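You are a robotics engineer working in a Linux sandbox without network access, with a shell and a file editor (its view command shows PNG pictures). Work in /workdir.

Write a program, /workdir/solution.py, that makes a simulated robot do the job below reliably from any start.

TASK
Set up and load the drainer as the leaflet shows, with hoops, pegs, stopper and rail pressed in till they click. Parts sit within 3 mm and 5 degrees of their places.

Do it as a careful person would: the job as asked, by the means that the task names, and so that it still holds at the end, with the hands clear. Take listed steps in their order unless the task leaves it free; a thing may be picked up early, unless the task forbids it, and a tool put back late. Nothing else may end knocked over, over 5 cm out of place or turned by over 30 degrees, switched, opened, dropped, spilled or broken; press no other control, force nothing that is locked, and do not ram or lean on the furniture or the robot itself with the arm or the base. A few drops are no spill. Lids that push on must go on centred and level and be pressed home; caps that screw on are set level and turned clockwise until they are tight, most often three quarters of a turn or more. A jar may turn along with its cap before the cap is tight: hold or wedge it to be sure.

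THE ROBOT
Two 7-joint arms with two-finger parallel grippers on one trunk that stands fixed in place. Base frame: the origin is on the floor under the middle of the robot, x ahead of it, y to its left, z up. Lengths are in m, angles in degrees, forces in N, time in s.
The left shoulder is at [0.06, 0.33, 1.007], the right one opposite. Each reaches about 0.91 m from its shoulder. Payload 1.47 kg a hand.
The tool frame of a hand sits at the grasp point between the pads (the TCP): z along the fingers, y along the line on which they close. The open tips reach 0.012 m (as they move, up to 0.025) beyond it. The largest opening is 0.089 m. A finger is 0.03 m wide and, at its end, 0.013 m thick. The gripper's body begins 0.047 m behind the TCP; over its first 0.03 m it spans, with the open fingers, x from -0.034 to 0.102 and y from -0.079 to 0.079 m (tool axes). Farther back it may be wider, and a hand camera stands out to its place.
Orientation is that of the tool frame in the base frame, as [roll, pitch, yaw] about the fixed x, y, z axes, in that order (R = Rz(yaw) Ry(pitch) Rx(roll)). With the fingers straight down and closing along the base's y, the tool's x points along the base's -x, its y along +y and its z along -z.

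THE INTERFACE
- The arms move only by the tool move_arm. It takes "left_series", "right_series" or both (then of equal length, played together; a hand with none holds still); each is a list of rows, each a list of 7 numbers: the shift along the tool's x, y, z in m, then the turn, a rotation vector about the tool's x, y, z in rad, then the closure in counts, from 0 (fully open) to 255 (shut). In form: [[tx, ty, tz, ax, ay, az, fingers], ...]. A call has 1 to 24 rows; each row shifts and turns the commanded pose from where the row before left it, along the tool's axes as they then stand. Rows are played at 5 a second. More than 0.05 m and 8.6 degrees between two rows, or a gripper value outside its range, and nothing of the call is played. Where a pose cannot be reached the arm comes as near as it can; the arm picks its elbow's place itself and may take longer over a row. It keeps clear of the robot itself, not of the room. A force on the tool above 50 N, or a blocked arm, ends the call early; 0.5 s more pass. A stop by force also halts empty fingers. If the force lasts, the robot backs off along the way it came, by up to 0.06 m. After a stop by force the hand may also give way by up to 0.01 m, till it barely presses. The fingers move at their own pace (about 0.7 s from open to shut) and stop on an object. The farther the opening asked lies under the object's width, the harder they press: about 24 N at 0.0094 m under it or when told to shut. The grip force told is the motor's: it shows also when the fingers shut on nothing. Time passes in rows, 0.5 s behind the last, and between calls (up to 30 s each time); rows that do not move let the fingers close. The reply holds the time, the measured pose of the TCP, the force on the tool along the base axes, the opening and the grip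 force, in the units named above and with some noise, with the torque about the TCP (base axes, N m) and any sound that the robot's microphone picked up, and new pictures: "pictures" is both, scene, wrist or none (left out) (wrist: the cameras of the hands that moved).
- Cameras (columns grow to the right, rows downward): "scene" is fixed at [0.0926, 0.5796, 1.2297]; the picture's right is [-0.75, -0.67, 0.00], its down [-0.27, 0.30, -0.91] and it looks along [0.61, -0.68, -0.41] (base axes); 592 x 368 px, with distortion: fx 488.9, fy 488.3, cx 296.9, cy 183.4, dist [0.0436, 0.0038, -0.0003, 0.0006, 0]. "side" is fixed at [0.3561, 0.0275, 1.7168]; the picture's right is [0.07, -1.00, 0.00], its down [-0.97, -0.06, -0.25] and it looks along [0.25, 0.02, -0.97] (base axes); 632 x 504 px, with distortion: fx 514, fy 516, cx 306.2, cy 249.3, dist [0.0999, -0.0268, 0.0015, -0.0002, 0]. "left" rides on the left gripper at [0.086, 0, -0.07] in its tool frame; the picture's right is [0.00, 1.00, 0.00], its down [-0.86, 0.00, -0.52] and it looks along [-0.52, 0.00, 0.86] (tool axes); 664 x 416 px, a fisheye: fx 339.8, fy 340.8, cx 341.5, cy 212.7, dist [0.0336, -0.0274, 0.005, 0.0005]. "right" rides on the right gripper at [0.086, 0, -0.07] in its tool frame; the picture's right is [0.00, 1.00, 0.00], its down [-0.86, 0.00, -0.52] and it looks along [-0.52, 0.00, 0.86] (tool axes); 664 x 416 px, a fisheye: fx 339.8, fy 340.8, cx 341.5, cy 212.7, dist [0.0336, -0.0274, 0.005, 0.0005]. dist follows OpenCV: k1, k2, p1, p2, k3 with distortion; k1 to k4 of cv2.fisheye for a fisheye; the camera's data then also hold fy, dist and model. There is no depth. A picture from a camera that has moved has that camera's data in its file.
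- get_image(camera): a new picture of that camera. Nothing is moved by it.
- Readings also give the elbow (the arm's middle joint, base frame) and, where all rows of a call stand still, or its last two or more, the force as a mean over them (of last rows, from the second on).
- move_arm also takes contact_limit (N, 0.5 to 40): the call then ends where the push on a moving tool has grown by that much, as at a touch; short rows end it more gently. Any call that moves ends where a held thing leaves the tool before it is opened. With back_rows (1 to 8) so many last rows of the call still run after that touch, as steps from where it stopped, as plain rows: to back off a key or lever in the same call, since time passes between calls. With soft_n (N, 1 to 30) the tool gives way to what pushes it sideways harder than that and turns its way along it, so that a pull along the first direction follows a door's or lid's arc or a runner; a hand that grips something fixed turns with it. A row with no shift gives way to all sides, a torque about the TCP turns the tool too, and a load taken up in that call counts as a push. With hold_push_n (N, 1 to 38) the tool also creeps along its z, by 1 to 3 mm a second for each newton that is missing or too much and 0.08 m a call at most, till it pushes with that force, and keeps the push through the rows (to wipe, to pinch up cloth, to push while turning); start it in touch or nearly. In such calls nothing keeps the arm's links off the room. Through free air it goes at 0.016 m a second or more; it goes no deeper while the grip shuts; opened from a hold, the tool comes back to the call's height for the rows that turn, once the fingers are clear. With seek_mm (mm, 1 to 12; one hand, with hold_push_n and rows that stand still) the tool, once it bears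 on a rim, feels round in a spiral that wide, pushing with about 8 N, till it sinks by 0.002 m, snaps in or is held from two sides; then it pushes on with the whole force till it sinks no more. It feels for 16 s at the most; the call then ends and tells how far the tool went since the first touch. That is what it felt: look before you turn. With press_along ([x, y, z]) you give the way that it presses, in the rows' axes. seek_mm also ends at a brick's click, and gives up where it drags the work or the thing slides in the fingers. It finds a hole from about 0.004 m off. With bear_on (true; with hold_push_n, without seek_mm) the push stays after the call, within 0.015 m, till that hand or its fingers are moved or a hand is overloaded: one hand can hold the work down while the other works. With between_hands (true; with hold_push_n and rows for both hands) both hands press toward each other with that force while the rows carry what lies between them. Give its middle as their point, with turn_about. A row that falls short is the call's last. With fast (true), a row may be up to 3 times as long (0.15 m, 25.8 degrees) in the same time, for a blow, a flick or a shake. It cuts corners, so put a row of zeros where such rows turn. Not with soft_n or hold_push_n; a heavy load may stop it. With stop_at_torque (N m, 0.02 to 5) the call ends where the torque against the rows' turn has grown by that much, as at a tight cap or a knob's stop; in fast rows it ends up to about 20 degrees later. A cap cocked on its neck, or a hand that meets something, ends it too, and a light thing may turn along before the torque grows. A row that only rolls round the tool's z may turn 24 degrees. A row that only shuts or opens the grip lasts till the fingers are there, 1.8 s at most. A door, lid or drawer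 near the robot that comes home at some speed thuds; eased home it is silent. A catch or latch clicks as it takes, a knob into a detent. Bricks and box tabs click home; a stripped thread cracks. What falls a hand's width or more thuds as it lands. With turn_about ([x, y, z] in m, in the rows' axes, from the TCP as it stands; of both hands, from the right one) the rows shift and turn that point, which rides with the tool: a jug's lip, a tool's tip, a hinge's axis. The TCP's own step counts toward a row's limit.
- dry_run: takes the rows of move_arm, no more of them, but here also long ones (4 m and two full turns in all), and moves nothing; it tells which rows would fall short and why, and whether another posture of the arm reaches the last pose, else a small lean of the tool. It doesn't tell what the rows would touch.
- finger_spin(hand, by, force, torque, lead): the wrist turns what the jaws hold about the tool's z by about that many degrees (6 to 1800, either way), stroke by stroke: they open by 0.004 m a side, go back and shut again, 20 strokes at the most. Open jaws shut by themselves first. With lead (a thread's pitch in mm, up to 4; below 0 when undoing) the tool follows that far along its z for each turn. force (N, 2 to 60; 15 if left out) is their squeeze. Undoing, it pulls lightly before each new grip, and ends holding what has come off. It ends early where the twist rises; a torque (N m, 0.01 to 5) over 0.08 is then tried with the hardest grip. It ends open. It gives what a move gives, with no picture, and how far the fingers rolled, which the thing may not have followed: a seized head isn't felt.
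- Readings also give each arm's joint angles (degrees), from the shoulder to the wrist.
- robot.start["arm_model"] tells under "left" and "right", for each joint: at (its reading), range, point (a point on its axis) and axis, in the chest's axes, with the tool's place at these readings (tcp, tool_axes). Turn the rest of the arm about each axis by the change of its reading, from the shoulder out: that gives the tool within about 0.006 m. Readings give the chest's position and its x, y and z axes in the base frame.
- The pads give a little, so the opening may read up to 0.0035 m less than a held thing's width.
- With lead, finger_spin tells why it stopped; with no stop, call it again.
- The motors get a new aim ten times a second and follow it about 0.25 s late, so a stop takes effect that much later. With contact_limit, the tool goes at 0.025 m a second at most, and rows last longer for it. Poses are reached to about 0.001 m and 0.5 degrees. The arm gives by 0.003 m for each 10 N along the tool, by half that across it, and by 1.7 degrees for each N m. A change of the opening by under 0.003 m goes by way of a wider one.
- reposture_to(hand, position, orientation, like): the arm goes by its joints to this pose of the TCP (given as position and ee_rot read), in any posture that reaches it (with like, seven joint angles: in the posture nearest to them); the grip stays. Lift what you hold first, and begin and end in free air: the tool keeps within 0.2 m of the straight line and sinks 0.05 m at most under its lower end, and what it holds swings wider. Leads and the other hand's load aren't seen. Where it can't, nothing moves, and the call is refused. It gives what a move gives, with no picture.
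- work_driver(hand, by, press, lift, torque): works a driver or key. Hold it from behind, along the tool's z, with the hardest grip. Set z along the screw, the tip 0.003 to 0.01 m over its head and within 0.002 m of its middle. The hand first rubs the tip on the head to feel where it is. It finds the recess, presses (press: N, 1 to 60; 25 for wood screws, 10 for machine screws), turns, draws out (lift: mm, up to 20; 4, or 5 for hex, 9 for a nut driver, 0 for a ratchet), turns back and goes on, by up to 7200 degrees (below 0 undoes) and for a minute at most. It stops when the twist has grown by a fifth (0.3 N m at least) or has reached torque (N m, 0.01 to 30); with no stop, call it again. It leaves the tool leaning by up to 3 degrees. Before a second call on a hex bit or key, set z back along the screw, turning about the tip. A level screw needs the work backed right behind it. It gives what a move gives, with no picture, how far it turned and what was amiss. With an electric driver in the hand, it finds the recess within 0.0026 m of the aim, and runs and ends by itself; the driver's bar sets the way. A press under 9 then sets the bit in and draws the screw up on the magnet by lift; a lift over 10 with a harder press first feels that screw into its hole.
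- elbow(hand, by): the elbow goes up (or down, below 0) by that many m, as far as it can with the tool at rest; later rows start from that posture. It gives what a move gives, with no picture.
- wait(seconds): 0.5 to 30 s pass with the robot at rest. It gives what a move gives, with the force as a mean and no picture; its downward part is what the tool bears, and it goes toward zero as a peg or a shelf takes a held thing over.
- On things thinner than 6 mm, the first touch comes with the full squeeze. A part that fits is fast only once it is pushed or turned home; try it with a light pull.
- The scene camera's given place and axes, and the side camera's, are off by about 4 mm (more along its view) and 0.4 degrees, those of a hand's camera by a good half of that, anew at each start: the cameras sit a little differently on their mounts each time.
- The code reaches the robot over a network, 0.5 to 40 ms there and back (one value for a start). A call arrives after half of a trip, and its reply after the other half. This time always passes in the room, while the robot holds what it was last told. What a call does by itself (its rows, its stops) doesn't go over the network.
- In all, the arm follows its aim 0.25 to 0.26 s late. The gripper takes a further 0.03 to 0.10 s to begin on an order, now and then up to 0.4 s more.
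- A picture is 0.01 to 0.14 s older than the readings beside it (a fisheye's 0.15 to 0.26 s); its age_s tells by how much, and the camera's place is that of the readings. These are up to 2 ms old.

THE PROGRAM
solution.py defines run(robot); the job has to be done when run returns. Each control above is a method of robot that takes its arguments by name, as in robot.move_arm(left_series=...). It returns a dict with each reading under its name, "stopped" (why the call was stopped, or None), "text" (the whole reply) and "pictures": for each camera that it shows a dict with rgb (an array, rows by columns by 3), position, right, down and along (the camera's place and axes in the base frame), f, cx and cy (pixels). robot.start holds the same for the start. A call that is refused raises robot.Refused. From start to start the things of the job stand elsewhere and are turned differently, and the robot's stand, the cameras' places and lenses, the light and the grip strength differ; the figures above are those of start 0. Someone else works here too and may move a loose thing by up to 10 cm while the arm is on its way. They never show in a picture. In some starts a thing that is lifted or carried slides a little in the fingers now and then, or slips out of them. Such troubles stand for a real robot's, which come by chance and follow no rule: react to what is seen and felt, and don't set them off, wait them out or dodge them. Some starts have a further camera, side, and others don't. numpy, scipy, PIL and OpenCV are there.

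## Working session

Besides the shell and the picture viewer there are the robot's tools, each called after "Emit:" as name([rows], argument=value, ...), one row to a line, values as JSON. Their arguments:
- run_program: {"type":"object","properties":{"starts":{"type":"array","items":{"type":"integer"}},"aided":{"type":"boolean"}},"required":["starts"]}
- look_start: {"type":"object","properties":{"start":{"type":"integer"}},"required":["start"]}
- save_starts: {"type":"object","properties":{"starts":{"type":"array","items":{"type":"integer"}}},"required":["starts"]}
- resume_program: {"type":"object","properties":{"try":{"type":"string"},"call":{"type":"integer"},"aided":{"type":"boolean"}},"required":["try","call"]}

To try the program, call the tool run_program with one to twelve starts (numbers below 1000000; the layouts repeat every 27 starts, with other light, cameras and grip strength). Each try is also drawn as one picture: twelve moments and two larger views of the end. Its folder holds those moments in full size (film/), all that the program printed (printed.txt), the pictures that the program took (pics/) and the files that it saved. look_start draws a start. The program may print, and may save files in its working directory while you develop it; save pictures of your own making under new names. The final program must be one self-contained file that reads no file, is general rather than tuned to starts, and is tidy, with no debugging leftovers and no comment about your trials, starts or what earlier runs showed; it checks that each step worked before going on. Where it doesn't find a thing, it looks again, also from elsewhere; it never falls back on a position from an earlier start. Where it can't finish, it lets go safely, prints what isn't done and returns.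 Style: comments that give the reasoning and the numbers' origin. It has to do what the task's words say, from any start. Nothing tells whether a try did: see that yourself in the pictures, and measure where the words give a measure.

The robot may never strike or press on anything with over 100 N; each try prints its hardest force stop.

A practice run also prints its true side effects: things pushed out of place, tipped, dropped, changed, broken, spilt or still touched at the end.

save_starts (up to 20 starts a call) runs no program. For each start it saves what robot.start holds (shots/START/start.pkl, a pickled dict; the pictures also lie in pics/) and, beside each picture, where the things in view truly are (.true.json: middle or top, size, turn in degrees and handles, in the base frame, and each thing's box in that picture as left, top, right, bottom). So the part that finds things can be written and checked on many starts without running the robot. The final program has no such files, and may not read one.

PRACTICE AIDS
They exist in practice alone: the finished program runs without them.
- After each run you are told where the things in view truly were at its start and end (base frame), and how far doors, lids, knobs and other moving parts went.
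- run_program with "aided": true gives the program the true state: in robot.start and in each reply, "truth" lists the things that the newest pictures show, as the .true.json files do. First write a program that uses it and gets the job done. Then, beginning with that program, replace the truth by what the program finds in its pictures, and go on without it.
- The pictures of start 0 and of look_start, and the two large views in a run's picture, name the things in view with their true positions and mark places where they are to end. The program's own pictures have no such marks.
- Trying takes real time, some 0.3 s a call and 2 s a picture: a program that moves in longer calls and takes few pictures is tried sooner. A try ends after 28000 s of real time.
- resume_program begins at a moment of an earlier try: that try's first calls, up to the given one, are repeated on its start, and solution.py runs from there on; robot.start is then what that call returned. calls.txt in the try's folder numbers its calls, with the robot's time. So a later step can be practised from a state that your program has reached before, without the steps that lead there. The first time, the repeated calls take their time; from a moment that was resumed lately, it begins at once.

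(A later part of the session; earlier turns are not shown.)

```bash
cd /workdir; wc -l src/*; cat src/1_geometry.py src/2_models.py
```

```text
  252 src/1_geometry.py
  223 src/2_models.py
  291 src/3_vision.py
  197 src/4_arm.py
  288 src/5_moves.py
  499 src/6_job.py
 1750 total
"""Set up and load the dish drainer as its leaflet shows.

The program carries a solid model of every part. The hand cameras find the
parts by matching the models' edges, a planner picks a hand and a grip that
are in reach and free of collisions at both ends of each transfer, and every
part is measured again in the hand, over its place, before it is set down.

Lengths are in metres unless they are written with MM or stand in a model,
and poses are 4 x 4 matrices in the robot's base frame.
"""
import functools
import itertools

import cv2
import numpy as np
from scipy.spatial.transform import Rotation

MM = 0.001
EX, EY, EZ = np.eye(3)


# ---------------------------------------------------------------- poses

def unit(v):
    v = np.asarray(v, float)
    return v / np.maximum(np.linalg.norm(v, axis=-1, keepdims=True), 1e-12)


def pose(turn=np.eye(3), place=(0, 0, 0)):
    """Poses from rotation matrices and positions; both may be stacks."""
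    turn, place = np.asarray(turn, float), np.asarray(place, float)
    out = np.zeros(np.broadcast_shapes(turn.shape[:-2], place.shape[:-1]) + (4, 4))
    out[..., :3, :3], out[..., :3, 3], out[..., 3, 3] = turn, place, 1
    return out


def at(x=0.0, y=0.0, z=0.0):
    return pose(place=(x, y, z))


def spin(vector):
    """Rotation matrices from rotation vectors."""
    vector = np.asarray(vector, float)
    flat = Rotation.from_rotvec(vector.reshape(-1, 3)).as_matrix()
    return flat.reshape(vector.shape + (3,))


def spin_of(turn):
    """Rotation vectors from rotation matrices or poses."""
    flat = Rotation.from_matrix(turn[..., :3, :3].reshape(-1, 3, 3)).as_rotvec()
    return flat.reshape(turn.shape[:-2] + (3,))


def about(axis, degrees):
    return pose(spin(np.radians(degrees) * np.asarray(axis, float)))


def inverse(T):
    back = np.swapaxes(T[..., :3, :3], -1, -2)
    out = T.copy()
    out[..., :3, :3], out[..., :3, 3:] = back, -back @ T[..., :3, 3:]
    return out


def apply(T, points):
    """The points moved by a pose; a stack of poses gives a set of points for each."""
    if T.ndim > 2:
        return np.atleast_2d(points) @ np.swapaxes(T[..., :3, :3], -1, -2) + T[..., None, :3, 3]
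    return points @ T[:3, :3].T + T[:3, 3]


def shifted(T, by):
    """The pose moved by a vector given in the base frame."""
    return pose(T[..., :3, :3], T[..., :3, 3] + by)


def angle_between(a, b):
    return np.degrees(np.arccos(np.clip(np.sum(unit(a) * unit(b), -1), -1, 1)))


def swing(a, b):
    """The smallest rotation, as a vector, that takes direction a to b."""
    return unit(np.cross(a, b)) * np.radians(angle_between(a, b))[..., None]


def apart(a, b):
    """The distance between two poses, and the angle between them in degrees."""
    return (np.linalg.norm(a[..., :3, 3] - b[..., :3, 3], axis=-1),
            np.degrees(np.linalg.norm(spin_of(inverse(a) @ b), axis=-1)))


def between(start, goal, shares):
    """The poses at the given shares of the straight way from start to goal."""
    shares = np.asarray(shares)[..., None]
    return pose(spin(shares * spin_of(goal @ inverse(start))) @ start[:3, :3],
                start[:3, 3] + shares * (goal - start)[:3, 3])


def line(start, goal, step=0.04, turn=8.0):
    """Poses on the straight way after start, at most a step and a turn (degrees) apart."""
    distance, angle = apart(start, goal)
    count = int(max(distance / step, angle / turn)) + 1
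    return between(start, goal, np.arange(1, count + 1) / count)


# ---------------------------------------------------------------- shapes
# A solid is convex and is given by two rings of corners, in mm, that run
# anticlockwise seen from above: the lower ring and the upper one.

def ring(outline, z):
    return np.column_stack([outline, np.full(len(outline), float(z))])


def rectangle(half_x, half_y, x=0, y=0, corner=0):
    signs = np.array([(1, 1), (-1, 1), (-1, -1), (1, -1)])
    middles = signs * (half_x - corner, half_y - corner) + (x, y)
    if not corner:
        return middles.astype(float)
    angles = np.radians(90 * np.arange(4)[:, None] + (0, 22.5, 45, 67.5, 90))
    arcs = corner * np.stack([np.cos(angles), np.sin(angles)], -1)
    return (middles[:, None] + arcs).reshape(-1, 2)


def circle(radius, x=0, y=0, sides=24):
    angles = np.arange(sides) * 2 * np.pi / sides
    return np.column_stack([x + radius * np.cos(angles), y + radius * np.sin(angles)])


def prism(outline, z0, z1):
    return ring(outline, z0), ring(outline, z1)


def box(x0, x1, y0, y1, z0, z1):
    return prism(rectangle(abs(x1 - x0) / 2, abs(y1 - y0) / 2,
                           (x0 + x1) / 2, (y0 + y1) / 2), z0, z1)


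def cone(r0, r1, z0, z1, sides=24):
    return ring(circle(r0, sides=sides), z0), ring(circle(r1, sides=sides), z1)


def wall(outer, inner, z0, z1):
    """The wall between two outlines, as one solid for each side."""
    return [prism(np.array([outer[i - 1], outer[i], inner[i], inner[i - 1]]), z0, z1)
            for i in range(len(outer))]


def inside(points, low, high):
    within = (points > low) & (points < high)
    return within[..., 0] & within[..., 1] & within[..., 2]


class Shape:
    """A union of convex solids, with sample points along its edges.

    marks are closed lines on faces that look up (the mouth of a socket, a
    painted line): they show as edges but need no solid of their own.
    bevel gives, for a place (x, y, z) on an edge, the radius to which it is rounded.
    """

    def __init__(self, solids, marks=(), spacing=3.0, bevel=lambda x, y, z: 0 * z):
        self.corners = np.vstack([r for solid in solids for r in solid]) * MM
        self.low, self.high = self.corners.min(0), self.corners.max(0)
        self.middle, self.radius = (self.low + self.high) / 2, np.linalg.norm(self.high - self.low) / 2
        normals, offsets, lines = [], [], []
        for lower, upper in solids:
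            sides = unit(np.cross(np.roll(lower, -1, 0) - lower, upper - lower))
            normals.append(np.vstack([sides, -EZ, EZ]))
            offsets.append(np.r_[np.sum(sides * lower, 1), -lower[0, 2], upper[0, 2]] * MM)
            caps = np.tile(EZ, (len(sides), 1))
            lines += [(lower, np.roll(lower, -1, 0), sides, -caps),
                      (upper, np.roll(upper, -1, 0), sides, caps),
                      (lower, upper, np.roll(sides, 1, 0), sides)]
        self.normals, self.offsets = np.vstack(normals), np.concatenate(offsets)
        self.firsts = np.cumsum([0] + [len(n) for n in normals[:-1]])
        self.spacing = spacing * MM
        if spacing:
            self.sample_edges(lines, marks, spacing)
            self.bevels = bevel(*self.points.T / MM) * ~self.smooth * MM

    def sample_edges(self, lines, marks, spacing):
        """Keep, for each sample, its direction and the two faces that meet there."""
        solid_count = sum(len(line[0]) for line in lines)
        for mark in marks:
            up = np.tile(EZ, (len(mark), 1))
            lines = lines + [(mark, np.roll(mark, -1, 0), up, up)]
        start, end, first, second = (np.vstack(column) for column in zip(*lines))
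        length = np.linalg.norm(end - start, axis=1)
        reached = np.cumsum(length)
        stations = np.arange(spacing / 2, reached[-1], spacing)
        i = np.searchsorted(reached, stations)
        along = unit(end - start)[i]
        points = (end[i] - along * (reached[i] - stations)[:, None]) * MM
        first, second, marked = first[i], second[i], i >= solid_count
        smooth = (angle_between(first, second) < 31) & ~marked
        # Probe the three quarters round an edge that its own solid leaves
        # free. With one or all three filled, two solids merely join there.
        filled = sum((self.distance(points + 0.2 * MM * side) < 0).astype(int)
                     for side in (first - second, second - first, first + second))
        buried = self.distance(points + 0.2 * MM * (first + second)) < 0
        keep = np.where(smooth | marked, ~buried, filled == 0)
        self.points, self.along, self.smooth = points[keep], along[keep], smooth[keep]
        self.first, self.second = first[keep], second[keep]

    def distance(self, points):
        """Signed distance, a little short beyond edges and corners."""
        heights = self.normals @ points.T - self.offsets[:, None]
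        return functools.reduce(np.minimum, (faces.max(0) for faces in np.split(heights, self.firsts[1:])))

    def nearest(self, points, far):
        """For each set of points, the least distance from the shape, up to `far`."""
        close = inside(points, self.low - far, self.high + far)
        distances = np.full(close.shape, far)
        if close.any():
            distances[close] = self.distance(points[close])
        return distances.min(-1, initial=far)

    def hides(self, points, eye):
        """Which points the shape hides from the eye (both in its own frame)."""
        rays = eye - points
        share = np.clip(np.sum((self.middle - points) * rays, 1) / np.sum(rays * rays, 1), 0, 1)
        near = np.linalg.norm(points + share[:, None] * rays - self.middle, axis=1) < self.radius
        hidden = np.zeros(len(points), bool)
        if near.any():
            here = points[near] @ self.normals.T - self.offsets
            there = self.normals @ eye - self.offsets
            with np.errstate(divide="ignore", invalid="ignore"):
                crossing = here / (here - there)
            enters = np.where(here > 0, np.where(there > 0, 2, crossing), 0)
            leaves = np.where(there > 0, crossing, 1)
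            crossed = (np.maximum.reduceat(enters, self.firsts, axis=1)
                       < np.minimum.reduceat(leaves, self.firsts, axis=1))
            outside = np.maximum.reduceat(there, self.firsts) > 0   # not the camera's own case
            hidden[near] = crossed[:, outside].any(1)
        return hidden

    def facing(self, eye):
        """Edge samples that face the eye: sharp creases, and the outline of what is round."""
        rays = eye - self.points
        first, second = np.sum(rays * self.first, 1) > 0, np.sum(rays * self.second, 1) > 0
        return np.flatnonzero(np.where(self.smooth | (self.bevels > 0), first != second, first | second))

    def apparent(self, chosen, eye):
        """Where the samples show: a rounded edge does so where the ray grazes it."""
        points, outward = self.points[chosen], self.first[chosen] + self.second[chosen]
        grazed = unit(np.cross(self.along[chosen], eye - points))
        grazed *= np.sign(np.sum(grazed * outward, 1, keepdims=True))
        return points + self.bevels[chosen, None] * (grazed - outward)

    def skin(self, chosen):
        """The samples lifted just off the surface, so that they do not hide themselves."""
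        return self.points[chosen] + 0.3 * MM * (self.first[chosen] + self.second[chosen])


# ---------------------------------------------------------------- the parts
# All sizes are in mm and were measured on the parts. Each part's frame has its
# origin under its foot and z up, as it stands in the finished drainer.

FLOOR = 8                                   # the tray's floor and the seat of every socket
HOOP_SLOTS = [(-110, 0), (-80, 0), (-50, 0)]
PEG_SOCKETS = [(8, 35), (8, -35)]
DRAIN = (75, -52)
RAIL_SLOT = (117, 15)

BASE = Shape(
    [prism(rectangle(131.5, 71.5, corner=8.5), 0, FLOOR)]
    + wall(rectangle(135, 75, corner=12), rectangle(131.5, 71.5, corner=8.5), 0, 16)
    + [prism(rectangle(9.5, 28.5, *p), FLOOR, 20) for p in HOOP_SLOTS]
    + [box(-120, -40, 31 * s, 36 * s, FLOOR, 30) for s in (1, -1)]
    + [prism(circle(12, *p), FLOOR, 20) for p in PEG_SOCKETS]
    + [prism(circle(12, *DRAIN), FLOOR, 16), prism(rectangle(9.5, 53.5, *RAIL_SLOT), FLOOR, 20)],
    [ring(rectangle(6.7, 25.7, *p), 20) for p in HOOP_SLOTS]
    + [ring(circle(7.7, *p), 20) for p in PEG_SOCKETS]
    + [ring(circle(6.6, *DRAIN), 16), ring(rectangle(6.7, 50.7, *RAIL_SLOT), 20)],
    spacing=4)

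# The parts board, with z = 0 on its top. Its holders are things to keep off.
BOARD_HALF, BOARD_THICKNESS = (330, 140), 12
HOLDERS = ([(9.5, 28.5, x, -94.5, 8) for x in (-110, -65, -20)]
           + [(9.5, 53.5, 185, 55.5, 8), (21.5, 5, 240, -94.5, 25)])
BOARD = Shape(
    [prism(rectangle(*BOARD_HALF), -BOARD_THICKNESS, 0)]
    + [prism(rectangle(*h[:4]), 0, h[4]) for h in HOLDERS]
    + [prism(circle(10.5, x, -94.5), 0, 8) for x in (30, 75)]
    + [box(x + 8 * s, x + 12 * s, 5, 116, 0, 65) for x in (-196, -261) for s in (1, -1)],
    spacing=5)

# What surrounds the board, in its frame: the table, the leaflet that leans back
# behind it, the crate at one end and the kitchen things at the other.
ROOM = Shape([box(-900, 900, -160, 450, -60, -BOARD_THICKNESS),
              (ring(rectangle(215, 103, 0, 247), -BOARD_THICKNESS), ring(rectangle(215, 10, 0, 340), 258)),
              box(348, 750, -101, 290, -BOARD_THICKNESS, 40),
              box(-800, -345, -140, 170, -BOARD_THICKNESS, 60),
              box(-800, -215, 170, 350, -BOARD_THICKNESS, 200)], spacing=15)

HOOP = Shape([box(-6, 6, -25, 25, 0, 17.5), box(-6, 6, -25, 25, 69, 78)]
             + [box(-6, 6, 18 * s, 25 * s, 17.5, 69) for s in (1, -1)],
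             bevel=lambda x, y, z: 2 * ((abs(y) > 24) | (z < 1) | (z > 77)))
PEG = Shape([cone(7, 7, 0, 57), cone(7, 6.3, 57, 57.7)], spacing=2)
STOPPER = Shape([cone(6, 6, 0, 8), cone(8.8, 8.8, 8, 23.6)], spacing=1.5)
RAIL = Shape([box(-6, 6, -50, 50, 0, 15.7)]
             + [box(-2.5, 2.5, 42.4 * s, 48.4 * s, 15.7, 120) for s in (1, -1)]
             + [box(-2.5, 2.5, -42.4, 42.4, z, z + 10) for z in (41.7, 102)])
# The cup's hook is on its +x side; two pairs of ribs form the divider's groove.
CUP = Shape([box(-25.5, 14.5, -34, 34, 0, 3)]
            + [box(x, x + 3, -34, 34, 0, 85) for x in (-28.5, 14.5)]
            + [box(-28.5, 17.5, 34 * s, 37 * s, 0, 85) for s in (1, -1)]
            + [box(14.5, 28.5, -35, 35, 85, 88), box(25.5, 28.5, -35, 35, 72, 85)]
            + [box(x, x + 3.5, 2.4 * s, 5.2 * s, 3, 80) for x in (-25.5, 11) for s in (1, -1)],
            bevel=lambda x, y, z: 5 * ((abs(y) > 36) & (z > 0.1) & (z < 84.9)))
DIVIDER = Shape([box(-18.5, 18.5, -1.5, 1.5, 0, 84), box(-13.5, 13.5, -6, 6, 84, 99)])
# The saucer's z is its axis and points to its hollow side.
SAUCER = Shape([cone(30, 60, 0, 9.5, 48), cone(60, 60, 9.5, 14, 48)],
               [ring(circle(60.1, sides=48), 9.5)], spacing=4)
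GLASS = Shape([cone(28.3, 23.7, 0, 71.5, 36)])    # upside down, mouth at z = 0


def tip_reach(opening):
    """How far the finger tips stand beyond the TCP: the fingers swing on 60 mm links."""
    return np.sqrt(0.06 ** 2 - (opening / 2 - 0.007) ** 2) - 0.035


@functools.lru_cache(maxsize=None)
def hand_shape(opening_mm):
    """The gripper, its camera and the wrist, in the tool frame."""
    half, tip = opening_mm / 2, tip_reach(opening_mm * MM) / MM
    solids = [box(-34, 34, -52, 52, -155, -46), box(-57, -33, -18, 18, -122, -78),
              box(34, 80, -8, 8, -132, -88), box(73, 110, -17, 17, -106, -64), cone(40, 40, -250, -155, 8),
              box(-8, 8, -86, 86, -90, -70), (ring(rectangle(8, 86), -70), ring(rectangle(8, 76), -46))]
    for s in (1, -1):
        solids += [box(-15, 15, s * half, s * (half + 7), tip - 38, tip),
                   box(-12, 12, s * half, s * (half + 13), tip - 40, tip - 10),
                   (ring(rectangle(15, 17, 0, s * (half + 19)), tip - 66),
                    ring(rectangle(15, 7, 0, s * (half + 11)), tip - 38))]
    return Shape(solids, spacing=0)


# Colours as log(red / green), log(blue / green) and log(brightness / the
# picture's median), each with its tolerance. Shade changes only the last.
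COLOURS = {"teal": ((-0.65, -0.05, 0.0), (0.22, 0.15, 1.0)),
           "orange": ((0.52, -0.85, 0.3), (0.15, 0.22, 1.0)),
           "amber": ((0.38, -0.42, -0.2), (0.13, 0.17, 0.7)),
           "blue": ((-0.22, 0.40, -0.2), (0.18, 0.20, 1.0)),
           "black": ((0.03, -0.06, -1.15), (0.15, 0.15, 0.35)),
           "pale": ((0.02, -0.05, 0.65), (0.13, 0.13, 0.5)),
           "brown": ((0.13, -0.11, -0.2), (0.13, 0.13, 0.4))}


def lattice(xs, ys, zs):
    return np.array(list(itertools.product(xs, ys, zs)), float)


LEANS = sorted({s * a for s in (1, -1) for a in (0, 10, 20, 30, 45, 60, 70, 80, 90, 105, 120, 135, 150)})
ALL_ROUND = range(0, 180, 30)


def pinch(point, across, width, cost=0.0, toward=-EZ, leans=LEANS, turns=(0,)):
    """The grips that close on a point (mm) of a part, as (frame, width, cost).

    The hand may lean about the line on which it closes and have its camera on
    either side. It is best along `toward`, the way in which the part is pushed.
    """
    return [(about(EZ, turn) @ pose(np.column_stack([np.cross(y, toward), y, toward]), np.array(point) * MM)
             @ about(EY, lean), width * MM, cost + (lean / 75) ** 2)
            for y in (across, -across) for lean in leans for turn in turns]


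class Kind:
    """What the parts of one kind have in common.

    core: points inside the part (mm) that show its colour from every side.
    stances: the ways it can rest, as turns; the first is how it is laid out.
    twins: the turns about its z that leave it the same (more than two: it is round).
    """

    def __init__(self, name, shape, colour, core, stances=(np.eye(4),), twins=(0,), grips=()):
        self.name, self.shape, self.round = name, shape, len(twins) > 2
        self.colour, self.core = list(COLOURS).index(colour), np.asarray(core, float) * MM
        self.twins = np.array([about(EZ, angle) for angle in twins])
        self.stances = [self.resting(turn) for turn in stances]
        self.frames, self.widths, self.costs = (np.array([g[i] for g in grips]) for i in range(3))

    def resting(self, turn):
        """The pose with that turn in which its middle is over the origin and its lowest corner at z = 0."""
        return shifted(turn, -apply(turn, self.shape.corners)[:, 2].min() * EZ
                       - apply(turn, self.shape.middle) * (1, 1, 0))

    def askew(self):
        """All the ways in which it may lean on other things, about 22 degrees apart."""
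        span = 360 / len(self.twins)
        return [self.resting(about(EY, tilt) @ about(EZ, roll))
                for tilt in np.linspace(0, 180, 9)
                for roll in np.linspace(0, span, int(span * np.sin(np.radians(tilt)) / 25) + 1, endpoint=False)]


UPRIGHT, INVERTED, ROUND = np.eye(4), about(EX, 180), range(0, 360, 30)
TRAY = Kind("base", BASE, "pale", lattice((-25, 40, 95), (-20, 20, 55), (FLOOR,)))
PARTS_BOARD = Kind("board", BOARD, "brown", lattice((-300, -150, 150, 300), (-125, -40), (0,)))
SURROUNDINGS = Kind("room", ROOM, "pale", ())
HOOPS = Kind("hoop", HOOP, "teal",
             np.vstack([lattice((0,), (-21.5, 21.5), (12, 32, 52, 73)), lattice((0,), (-7, 7), (12, 73))]),
             (UPRIGHT, about(EY, 90), about(EX, 90)), (0, 180),
             pinch((0, 0, 72), EX, 12) + pinch((0, 0, 68), EY, 50, 0.5))
PEGS = Kind("peg", PEG, "orange", lattice((0,), (0,), (13, 23, 33, 43, 53)),
            (UPRIGHT, about(EY, 90)), ROUND, pinch((0, 0, 48), EY, 14, turns=ALL_ROUND))
STOPPERS = Kind("stopper", STOPPER, "black", lattice((-4, 4), (-4, 4), (12, 20)),
                (UPRIGHT, about(EY, 90), INVERTED), ROUND, pinch((0, 0, 19), EY, 17.6, turns=ALL_ROUND))
RAILS = Kind("rail", RAIL, "teal", lattice((0,), (-44, -22, 0, 22, 44), (12,)),
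             (UPRIGHT, about(EY, 91.5)), (0, 180),
             pinch((0, 0, 107), EX, 5) + pinch((0, 45.4, 78), EY, 6, 2) + pinch((0, -45.4, 78), EY, 6, 2))
CUPS = Kind("cup", CUP, "pale", lattice((-24, 13), (-32, 0, 32), (40, 80)),
            (UPRIGHT, about(EY, -90), about(EX, 90), about(EX, -90), about(EY, 80), INVERTED),
            grips=pinch((0, 0, 79), EX, 57) + pinch((-5.5, 0, 73), EY, 74, 0.6)
            + pinch((-5.5, 35.5, 77), EY, 3, 1.5) + pinch((-5.5, -35.5, 77), EY, 3, 1.5))
# Held by the very end of its head, the divider goes home with the pads still above the cup.
DIVIDERS = Kind("divider", DIVIDER, "teal",
                np.vstack([lattice((-13, 13), (0,), (6, 30, 54, 78)), lattice((-8, 8), (0,), (92,))]),
                (about(EX, 87), about(EY, 90)), (0, 180),
                pinch((0, 0, 101.5), EX, 27, leans=(-85, -80, 80, 85))
                + pinch((0, 0, 92), EX, 27, 0.3) + pinch((0, 0, 92), EY, 12, 0.3)
                + pinch((0, 0, 62), EX, 37, 0.3) + pinch((8, 0, 62), EY, 3, 0.5) + pinch((-8, 0, 62), EY, 3, 0.5))
# A saucer lines up with the pads, so they must lie on its wall, which slopes by 18 degrees.
SAUCERS = Kind("saucer", SAUCER, "blue", ring(circle(60, sides=24), 12),
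               (about(EY, 90), UPRIGHT, INVERTED), range(0, 360, 15),
               pinch((51, 0, 9), unit((-9.5, 0, 30)), 4.7, toward=unit((-30, 0, -9.5)),
                     leans=(0,), turns=range(0, 360, 15)))
GLASSES = Kind("glass", GLASS, "amber", lattice((-10, 10), (-10, 10), (30, 66)),
               (UPRIGHT, about(EY, 86.3), INVERTED), range(0, 360, 15),
               pinch((0, 0, 65), EY, 49, leans=(-60, -45, -30, -20, -10, 0, 10, 20, 30, 45, 60), turns=range(0, 180, 15)))


class Thing:
    """One thing in the room, as the program believes it to be."""

    def __init__(self, kind, place):
        self.kind, self.shape, self.pose = kind, kind.shape, place
        self.outlined = None

    def outline(self):
        """Its edge samples in the base frame, and the box round them."""
        if self.outlined is None or self.outlined[0] is not self.pose:
            points = apply(self.pose, self.shape.points)
            self.outlined = self.pose, points, points.min(0) - 2 * MM, points.max(0) + 2 * MM
        return self.outlined[1:]

    @property
    def middle(self):
        return apply(self.pose, self.shape.middle)

    def twin_of(self, goal):
        """Of the poses in which the thing looks as it would at the goal, the one nearest its own."""
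        if self.kind.round:
            return pose(spin(swing(self.pose[:3, 2], goal[:3, 2])) @ self.pose[:3, :3], goal[:3, 3])
        return min(goal @ self.kind.twins, key=lambda twin: apart(self.pose, twin)[1])

    def misfit(self, goal):
        """How far its middle is from where the goal has it, and by how many degrees it is turned."""
        centre = at(*self.shape.middle)
        return apart(self.pose @ centre, self.twin_of(goal) @ centre)


def gaps(shape, places, things, far):
    """For each of the poses, how near the shape comes to any of the things, up to `far`.

    Its corners are held against their faces, and their edges against its faces.
    """
    corners = apply(places, shape.corners)
    low, high = corners.min((0, 1)) - far, corners.max((0, 1)) + far
    least, edges = np.full(len(places), far), [np.zeros((0, 3))]
    for thing in things:
        points, bottom, top = thing.outline()
        if np.all((bottom < high) & (top > low)):
            least = np.minimum(least, thing.shape.nearest(apply(inverse(thing.pose) @ places, shape.corners), far))
            edges.append(points[inside(points, low, high)])
    return np.minimum(least, shape.nearest(apply(inverse(places), np.vstack(edges)), far))
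```

```bash
cd /workdir; cat src/6_job.py | head -420
```

```text
# ---------------------------------------------------------------- finding things

# Where the left camera stands, the point on the table that it looks at, and
# the heading of its picture's top; mirrored for the right. The headings differ
# so that an error in a camera's mount cannot pass for a shift of the base.
SURVEY = [((0.53, 0.10, 1.05), (0.66, 0.04), -140), ((0.75, 0.04, 1.05), (0.68, 0.02), -60),
          ((0.79, 0.27, 1.04), (0.72, 0.23), 0), ((0.60, 0.38, 1.06), (0.65, 0.28), 60)]
# Tall things first: once known, they explain what they hide and what looks like the others.
PARTS = [(SAUCERS, 2), (GLASSES, 2), (RAILS, 1), (HOOPS, 3), (CUPS, 1), (PEGS, 2), (DIVIDERS, 1), (STOPPERS, 1)]
GOOD_MATCH = 0.5            # a part in its true pose gets 0.6 to 0.9; its look-alikes seldom get 0.5
SURE_MATCH = 0.8
RESTING = doubt((3, 3, 1), (1, 1, 3)), 8    # how far off a guess is for a thing that stands square
LEVEL = 0.01                # the doubt in the tilt of what lies flat on the table


class Finder(Mover):
    """Finds the things, and keeps track of them."""

    def __init__(self, robot):
        super().__init__(robot)
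        self.board, self.holders = None, {}     # holders: thing -> what it has been put into

    def all_of(self, kind):
        return [thing for thing in self.things if thing.kind is kind]

    def survey(self):
        """Find the base, calibrate both cameras on it, then find the board and the parts."""
        start = [View(self.robot.start["pictures"][arm.side]["rgb"], arm, self.hands()) for arm in self.arms]
        views = []
        for shift in (0, -0.08):
            for arm, side in zip(self.arms, (1, -1)):
                for eye, target, heading in SURVEY:
                    camera = aimed(np.add(eye, (shift, 0, -shift)) * (1, side, 1),
                                   (target[0], target[1] * side, 0.75), heading * side)
                    tool = camera @ inverse(arm.mount)
                    postures, strains = arm.postures(tool)
                    self.travel(arm, tool, postures[np.argmin(strains + effort(postures, arm.joints))])
                    views += self.look(arm)
            if self.calibrate(start, views):
                break
        else:
            raise Trouble("the base and the parts board are nowhere to be seen")
        corners = apply(self.board.pose, BOARD.corners)
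        search = Search(views, corners.min(0) - 0.06, corners.max(0) + 0.06, 2 * MM)
        for kind, count in PARTS:
            self.admit(self.candidates(kind, search, kind.stances[:1], (0, -BOARD_THICKNESS), count + 6, RESTING),
                       views, count)
        for kind, count in PARTS:
            for _ in range(count - len(self.all_of(kind))):
                # Not as it is usually laid out: have a closer look where its colour and edges are likeliest.
                guesses = search.guesses(kind, kind.stances, self.board.pose[2:3, 3])
                likeliest = next(filter(self.is_free, (Thing(kind, guess) for guess in guesses)), self.board)
                self.seek(kind, likeliest.middle)

    def calibrate(self, start, views):
        """The base is large and rich in edges, so it shows how the cameras really sit."""
        search, mounts = Search(views, (0.4, -0.6), (0.95, 0.6), 5 * MM), [arm.mount for arm in self.arms]
        for guess in search.guesses(TRAY, TRAY.stances, np.arange(0.70, 0.81, 0.01))[:5]:
            base = Thing(TRAY, guess)
            fit({base: doubt(6, (LEVEL, LEVEL, 2))}, views, [], 14)
            for window in (12, 5):
                found = fit({base: doubt(3, (LEVEL, LEVEL, 1))}, start + views, [], window, self.arms)
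            if match(found) > 0.6:
                boards = [Thing(PARTS_BOARD, guess) for guess in
                          search.guesses(PARTS_BOARD, [UPRIGHT], [base.pose[2, 3]])[:3]]
                self.board = max(boards, key=lambda board: match(
                    fit({board: doubt((5, 5, 0.05), (LEVEL, LEVEL, 1.5))}, views, [base], 14)))
                self.things, self.room = [base, self.board], [Thing(SURROUNDINGS, self.board.pose)]
                return True
            for arm, mount in zip(self.arms, mounts):
                arm.mount = mount
        return False

    def is_free(self, thing):
        """Whether a pose is possible: not inside the board, nor in or on the very spot of a known thing."""
        core, slab = apply(thing.pose, thing.kind.core), np.array([*BOARD_HALF, 100]) * MM
        corners = apply(inverse(self.board.pose) @ thing.pose, thing.shape.corners)
        return not (inside(corners, 5 * MM - slab, slab * (1, 1, 0) - 5 * MM).any()
                    or any(t.shape.nearest(apply(inverse(t.pose), core), MM) < -2 * MM
                           or t.kind is thing.kind and np.linalg.norm(t.middle - thing.middle) < 10 * MM
                           for t in self.things))

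    def merit(self, thing, views, *stages):
        """Fit a guess, in stages of (doubt, window); tells how well edges and colour bear it out, or 0."""
        for spread, window in stages:
            edges = match(fit({thing: spread}, views, self.things, window))
        colour = tint(thing, views, self.things)
        # A saucer's only colour is a thin blue rim.
        pale = colour < (0.12 if thing.kind is SAUCERS else 0.24)
        return 0 if pale or edges < GOOD_MATCH or not self.is_free(thing) else edges * np.sqrt(colour)

    def candidates(self, kind, search, stances, heights, count, *stages):
        """The likeliest things of a kind in a search, fitted: (merit, thing). Heights are mm above the board."""
        guesses = search.guesses(kind, stances, self.board.pose[2, 3] + np.array(heights) * MM)
        things = itertools.islice(filter(self.is_free, (Thing(kind, guess) for guess in guesses)), count)
        return [(self.merit(thing, search.views, *stages), thing) for thing in things]

    def admit(self, candidates, views, count):
        """Add up to count of the candidates to what is known, the best first; gives them."""
        added = []
        for merit, thing in sorted(candidates, key=lambda candidate: -candidate[0]):
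            if merit and len(added) < count and self.merit(thing, views, (doubt(0.7, 0.7), 4)):
                added.append(thing)
                self.things.append(thing)
        return added

    def identify(self, kind, views, spot):
        """Look for a thing in the views of a spot, however it may lie or lean; gives it, or None."""
        fine, coarse = (Search(views, spot - 0.15, spot + 0.15, cell) for cell in (2 * MM, 4 * MM))
        found = self.candidates(kind, fine, kind.stances, (-BOARD_THICKNESS, 0, FLOOR), 8, RESTING, (doubt(2, 3), 6))
        if max((merit for merit, _ in found), default=0) < 0.62:
            found += self.candidates(kind, coarse, kind.askew(), (-10, 2, 14, 30), 30, (doubt(6, 8), 18), (doubt(2, 3), 8))
        return (self.admit(found, views, 1) or [None])[0]

    def look_round(self, spot, count=3):
        """Pictures of a spot on the table from different sides, by the hands that are free."""
        points = spot + lattice((-0.07, 0, 0.07), (-0.07, 0, 0.07), (0,))
        points[:, 2] = self.board.pose[2, 3] + 0.03
        views = []
        for _ in range(count):
            choices = {arm: self.vantage(arm, points, None, unlike(views, spot)) for arm in self.arms if not arm.load}
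            arm = min(choices, key=lambda a: choices[a][0])
            if np.isfinite(choices[arm][0]):
                self.travel(arm, *choices[arm][1:])
                views += self.look(arm)
        return views

    def seek(self, kind, near=None):
        """Look for a thing: where it was last, then all along the board. Gives it, or None."""
        spots = list(apply(self.board.pose, lattice((0.27, 0, -0.27), (0.06, -0.08), (0,))))
        if near is not None:
            spots = [near] + sorted(spots, key=lambda spot: np.linalg.norm(spot - near))
        for spot in spots:
            thing = self.identify(kind, self.look_round(spot), spot)
            if thing:
                return thing
        return None

    def put(self, thing, place):
        """Give a thing a new pose; what it holds goes along."""
        for part in [part for part, holder in self.holders.items() if holder is thing]:
            self.put(part, place @ inverse(thing.pose) @ part.pose)
        thing.pose = place

    def confirm(self, thing, views, guesses):
        """Refit a thing from each guess (pose, doubt, window); tells whether the views bear one out.

        The likeliest guess comes first. A bolder one can always be bent to fit
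        a little better, so it has to win by a clear margin: two readings at least.
        """
        first, best, needed = thing.pose, None, 0
        for thing.pose, spread, window in guesses:
            expected = length(traces([thing], views, self.things))
            found = fit({thing: spread}, views, self.things, window)
            score = match(found) + 0.2 * tint(thing, views, self.things)
            if match(found) > GOOD_MATCH and length(found) > 0.6 * expected and score > needed:
                best, needed = thing.pose, score + max(0.04, 2 / length(found))
                if match(found) > SURE_MATCH:
                    break
        thing.pose = first
        if best is not None:
            self.put(thing, best)
        return best is not None

    def still_there(self, thing, views):
        """Whether a thing rests about where it is thought to."""
        if thing.kind is TRAY:
            spreads = doubt((1.5, 1.5, 0.1), (LEVEL, LEVEL, 1)), doubt((6, 6, 0.1), (LEVEL, LEVEL, 4))
        else:
            spreads = doubt((1, 1, 0.4), (0.5, 0.5, 1.5)), doubt((5, 5, 1.5), (3, 3, 6))
        return self.confirm(thing, views, [(thing.pose, spreads[0], 8), (thing.pose, spreads[1], 24)])

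    def find_again(self, thing):
        """Look for a thing that is not where it should be."""
        parts = [part for part in self.holders if part is not thing and self.root(part) is thing]
        self.things = [t for t in self.things if t is not thing and t not in parts]
        self.holders.pop(thing, None)
        found = self.seek(thing.kind, thing.middle)
        if found:
            self.put(thing, found.pose)
            self.things[self.things.index(found)] = thing
            self.things += parts

    def root(self, thing):
        return self.root(self.holders[thing]) if thing in self.holders else thing

    def audit(self, views, but):
        """Make sure that no loose thing in full view has been moved by someone else."""
        for thing in list(self.things):
            if thing in (but, self.board) or thing in self.holders:
                continue
            found = traces([thing], views, self.things)
            if length(found) > 10 and match(found) < 0.25 and not self.still_there(thing, views):
                self.find_again(thing)
                raise Trouble(f"the {thing.kind.name} was not where it had been")


# ---------------------------------------------------------------- the job

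SEATED = 4 * MM     # nearer its seat than this, a part is in; on a rim it is 8 mm or more above


class Step:
    """One part to be put in its place.

    place is its pose in the frame of its holder. entry lists the offsets (mm)
    by which it gets there: at the first it is measured, well clear of
    everything, and from the last it goes straight down. within (mm) is how
    closely it must be aimed.
    """

    def __init__(self, kind, holder, place, entry, within, clicks=False):
        self.kind, self.holder, self.place, self.clicks = kind, holder, place, clicks
        self.entry, self.within = np.array(entry) * MM, within * MM
        self.part = None


def socket(kind, spot, depth):
    return Step(kind, TRAY, at(*np.array([*spot, FLOOR]) * MM), [(0, 0, depth + 16), (0, 0, depth + 3)], 0.6, True)


def leaflet():
    """The leaflet's steps 2 to 9; step 1 is the base as it stands."""
    return ([socket(HOOPS, slot, 12) for slot in HOOP_SLOTS]
            + [socket(PEGS, spot, 12) for spot in PEG_SOCKETS]
            + [socket(STOPPERS, DRAIN, 8), socket(RAILS, RAIL_SLOT, 12)]
            # The hook lies on the top bar, the cup's wall 1.5 mm from the bars. The cup comes down
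            # well away from them, and moves over while the finger on its hook is still above the bar.
            + [Step(CUPS, RAILS, at(-19.7 * MM, 0, 27 * MM), [(-12, 0, 36), (-1, 0, 30)], 0.8),
               Step(DIVIDERS, CUPS, at(-6.5 * MM, 0, 3 * MM), [(0, 0, 100), (0, 0, 86)], 0.3)]
            # A saucer stands on the two ledges, its back 1.7 mm from a hoop. The one farther
            # from the pegs goes first, as the hand leans toward the pegs.
            + [Step(SAUCERS, TRAY, at((x - 7.3) * MM, 0, 81.4 * MM) @ about(EY, 90), [(0, 0, 82), (0, 0, 68)], 0.7)
               for x in (-95, -65)]
            + [Step(GLASSES, TRAY, at(*np.array([*spot, FLOOR]) * MM), [(0, 0, 75), (0, 0, 18)], 0.7)
               for spot in PEG_SOCKETS])


class Job(Finder):
    """Carries out the leaflet."""

    def __init__(self, robot):
        super().__init__(robot)
        self.steps = leaflet()

    def holder_of(self, step):
        holders = self.all_of(step.holder) or [self.seek(step.holder)]
        if not holders[0]:
            raise Trouble(f"the {step.holder.name} is nowhere to be seen")
        return holders[0]

    def goal_of(self, step):
        """The part's goal, and the offsets of its entry, in the base frame."""
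        holder = self.holder_of(step).pose
        if step.holder is RAILS:
            # The rail looks the same either way round; the cup hangs on the side of the pegs.
            holder = min(holder @ RAILS.twins, key=lambda twin: apart(twin, self.all_of(TRAY)[0].pose)[1])
        return holder @ step.place, step.entry @ holder[:3, :3].T

    def fetch(self, thing, grip):
        """Look at the thing once more from close by, then grip it."""
        arm, planned = grip.arm, thing.pose
        self.travel(arm, hover_over(thing.pose @ inverse(grip.hold)), grip.posture)
        arm.jaws(grip.width + grip.spare)
        views = self.look(arm)
        if not self.still_there(thing, views):
            arm.jaws(1)
            self.find_again(thing)
            raise Trouble(f"the {thing.kind.name} was not where it had been")
        self.audit(views, thing)
        tool = thing.pose @ inverse(grip.hold)
        if thing.misfit(planned)[0] > 4 * MM or thing.misfit(planned)[1] > 6:
            raise Trouble(f"the {thing.kind.name} has shifted")
        touched = arm.feel(tool @ at(z=-BACK_OFF)) or arm.feel(tool @ at(z=-4 * MM)) or arm.steady(tool, 0.8 * MM)
        if touched and apart(arm.pose, tool)[0] > 2.5 * MM:
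            self.leave(arm)
            raise Trouble(f"the hand met something on its way to the {thing.kind.name}")
        arm.jaws(0)
        # The pads give, so the opening may read up to 3.5 mm under the part's width.
        if not max(grip.width - 4 * MM, 1.2 * MM) < arm.width < grip.width + 3 * MM:
            arm.jaws(grip.width + grip.spare)
            self.leave(arm)
            raise Trouble(f"the fingers did not close well on the {thing.kind.name}")
        self.holders.pop(thing, None)
        arm.take(thing, grip.hold)
        # Holders are up to 8 mm deep and fit closely, so the thing is eased out.
        arm.move(line(arm.aim, shifted(arm.aim, 12 * MM * EZ), 4.1 * MM))

    def leave(self, arm):
        back = arm.pose @ at(z=-BACK_OFF)
        arm.move(np.concatenate([line(arm.pose, back, 9 * MM), line(back, shifted(back, RISE * EZ), 0.025)]))

    def watch(self, arm):
        """Bring the other arm to where its camera sees what this one holds; gives the arms that look."""
        thing, observer = arm.load, self.other(arm)
        points = apply(thing.pose, thing.shape.points[::len(thing.shape.points) // 60])
        # A slide or a turn between the pads shows best from along the line on which they close.
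        cost, tool, posture = self.vantage(observer, points, thing, lambda rays: 4 * (1 - np.abs(rays @ arm.pose[:3, 1])))
        if np.isfinite(cost) and apart(observer.pose, tool)[0] > MM:
            self.travel(observer, tool, posture)
        return [arm, observer]

    def find_in_hand(self, arm, views):
        """Find out how the held thing sits; tells whether it could be made out.

        The pads fix it along the line on which they close, but it can slide and turn between them.
        """
        thing, axes = arm.load, arm.pose[:3, :3]
        pads = arm.pose @ at(z=0.015)
        lever = thing.middle - pads[:3, 3]
        near, far = (doubt((shift, 0.7, shift), (turn / 2, turn, turn / 2), axes, lever)
                     for shift, turn in ((0.8, 1.0), (3, 4)))
        slid = [shifted(pads @ about(EY, turn) @ inverse(pads) @ thing.pose, -drop * MM * EZ)
                for drop, turn in ((0, 0), (7, 0), (0, 9), (0, -9), (14, 0), (4, 20), (4, -20))]
        seen = self.confirm(thing, views, [(thing.pose, near, 8)] + [(place, far, 18) for place in slid])
        arm.hold = inverse(arm.pose) @ thing.pose
        return seen

    def measure(self, arm, step, lookers):
        """Find the held thing in the fingers, and its holder."""
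        holder, views = self.holder_of(step), self.look(*lookers)
        if not self.find_in_hand(arm, views):
            raise Trouble(f"the {step.kind.name} cannot be made out in the hand")
        if not self.still_there(holder, views):
            self.find_again(holder)
            raise Trouble(f"the {holder.kind.name} is not where it had been")

    def height_left(self, arm, step):
        return arm.load.pose[2, 3] - self.goal_of(step)[0][2, 3]

    def lower(self, arm, step, aside):
        """Aim the held thing and let it down till it bears; tells whether it got to its seat."""
        goal, entry = self.goal_of(step)
        final = shifted(arm.load.twin_of(goal) @ inverse(arm.hold), aside * goal[:3, 1])
        for offset in entry[1:]:
            if arm.feel(shifted(final, offset + 2 * MM * EZ)):
                return False
        if arm.steady(shifted(final, entry[-1]), step.within):
            return False
        # Short rows where it enters and where it lands, for the arm stops 0.25 s late.
        top = entry[-1][2] / MM
        heights = top - np.r_[np.arange(1, 9, 1.2), np.arange(11, 120, 3.5)]
        heights = np.r_[heights[heights > 5], np.arange(4, -7, -1.5)] * MM
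        arm.play(shifted(arm.aim, (heights[:, None] - top * MM) * EZ), contact_limit=2.5)
        if step.clicks and self.height_left(arm, step) > SEATED:
            # It stands on the socket's rim. A harder push than this would turn it between the pads.
            arm.command(np.zeros((5, 6)), hold_push_n=4, seek_mm=3, press_along=(-arm.pose[2, :3]).tolist())
        return self.height_left(arm, step) < SEATED

    def press(self, arm):
        """Press the held part home; tells whether it clicked. It takes 8 to 10 N, and slips at 20."""
        for force in (13, 18):
            if not self.clicked():
                arm.play(line(arm.aim, shifted(arm.aim, -0.028 * EZ), 2.5 * MM), contact_limit=force)
        return self.clicked()

    def clicked(self):
        """Whether the last sound was the snap of a part going home, not the pop of one coming out."""
        return self.heard.rfind("snap") > self.heard.rfind("pop")

    def set_down(self, arm, step):
        """Set the held thing down in the place over which it is; gives the arms that saw it."""
        lookers, self.heard = self.watch(arm), ""
        for aside in (0, 0, 0.7, -0.7, 1.4, -1.4):
            self.measure(arm, step, lookers)
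            above = arm.pose
            if self.lower(arm, step, aside * MM) and (not step.clicks or self.press(arm)):
                break
            arm.move(line(arm.aim, shifted(arm.aim, (above - arm.aim)[2, 3] * EZ), 0.01))
            arm.move(line(arm.aim, above, 0.01))
        else:
            raise Trouble(f"the {step.kind.name} will not go into its place")
        arm.let_go(arm.width + SPARE_TO_LEAVE)
        self.leave(arm)
        return lookers

    def check(self, thing, step, views):
        """Measure a part in its place against the task's 3 mm and 5 degrees."""
        holder = self.holder_of(step)
        self.still_there(holder, views)
        goal = thing.twin_of(self.goal_of(step)[0])
        near = doubt(0.4, 0.4) if step.clicks else doubt((1.5, 1.5, 0.7), 1.5)
        if not self.confirm(thing, views, [(goal, near, 8), (thing.pose, doubt(3, 3), 16), (goal, doubt(6, 6), 24)]):
            self.find_again(thing)
        distance, angle = thing.misfit(self.goal_of(step)[0])
        if thing not in self.things or distance > 3 * MM or angle > 5:
            raise Trouble(f"the {thing.kind.name} is {distance / MM:.1f} mm and {angle:.0f} degrees off its place")
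        self.holders[thing], step.part = holder, thing
        print(f"{thing.kind.name}: in place, {distance / MM:.1f} mm and {angle:.1f} degrees off")

    def free_places(self, kind, stances, count):
        """Poses in which a thing can rest on the board with the most room round it."""
        spots = self.board.pose @ pose(place=lattice(np.arange(-0.26, 0.27, 0.02), np.arange(-0.08, 0.03, 0.02), (0,)))
        others = [t for t in self.things if t.kind is not kind or t in self.holders]
        points = np.vstack([apply(t.pose, t.shape.points) for t in others])
        points = points[points[:, 2] > self.board.pose[2, 3] + 3 * MM]
        room = np.array([np.linalg.norm(points[:, :2] - spot[:2, 3], axis=1).min() for spot in spots])
        places = []
        for _ in range(count):
            spot = spots[np.argmax(room)]
            room[apart(spots, spot)[0] < 0.08] = 0
            places += [spot @ about(EZ, heading) @ stance for stance in stances for heading in range(0, 360, 30)]
        return np.array(places)

    def pick_up(self, step):
        """Take the part for a step in a grip that will do for its place; gives the arm, if it holds it."""
        goal, entry = self.goal_of(step)
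        loose = [t for t in self.all_of(step.kind) if t not in self.holders] or [self.seek(step.kind)]
        if not loose[0]:
            raise Trouble(f"no {step.kind.name} is to be seen")
        plans = {thing: self.plan(thing, goal @ step.kind.twins, entry[0]) for thing in loose}
        plans = {thing: grip for thing, grip in plans.items() if grip}
        if not plans:
            return self.turn_round(loose[0], step)
        thing = min(plans, key=lambda t: plans[t].cost)
        self.fetch(thing, plans[thing])
        return plans[thing].arm
```

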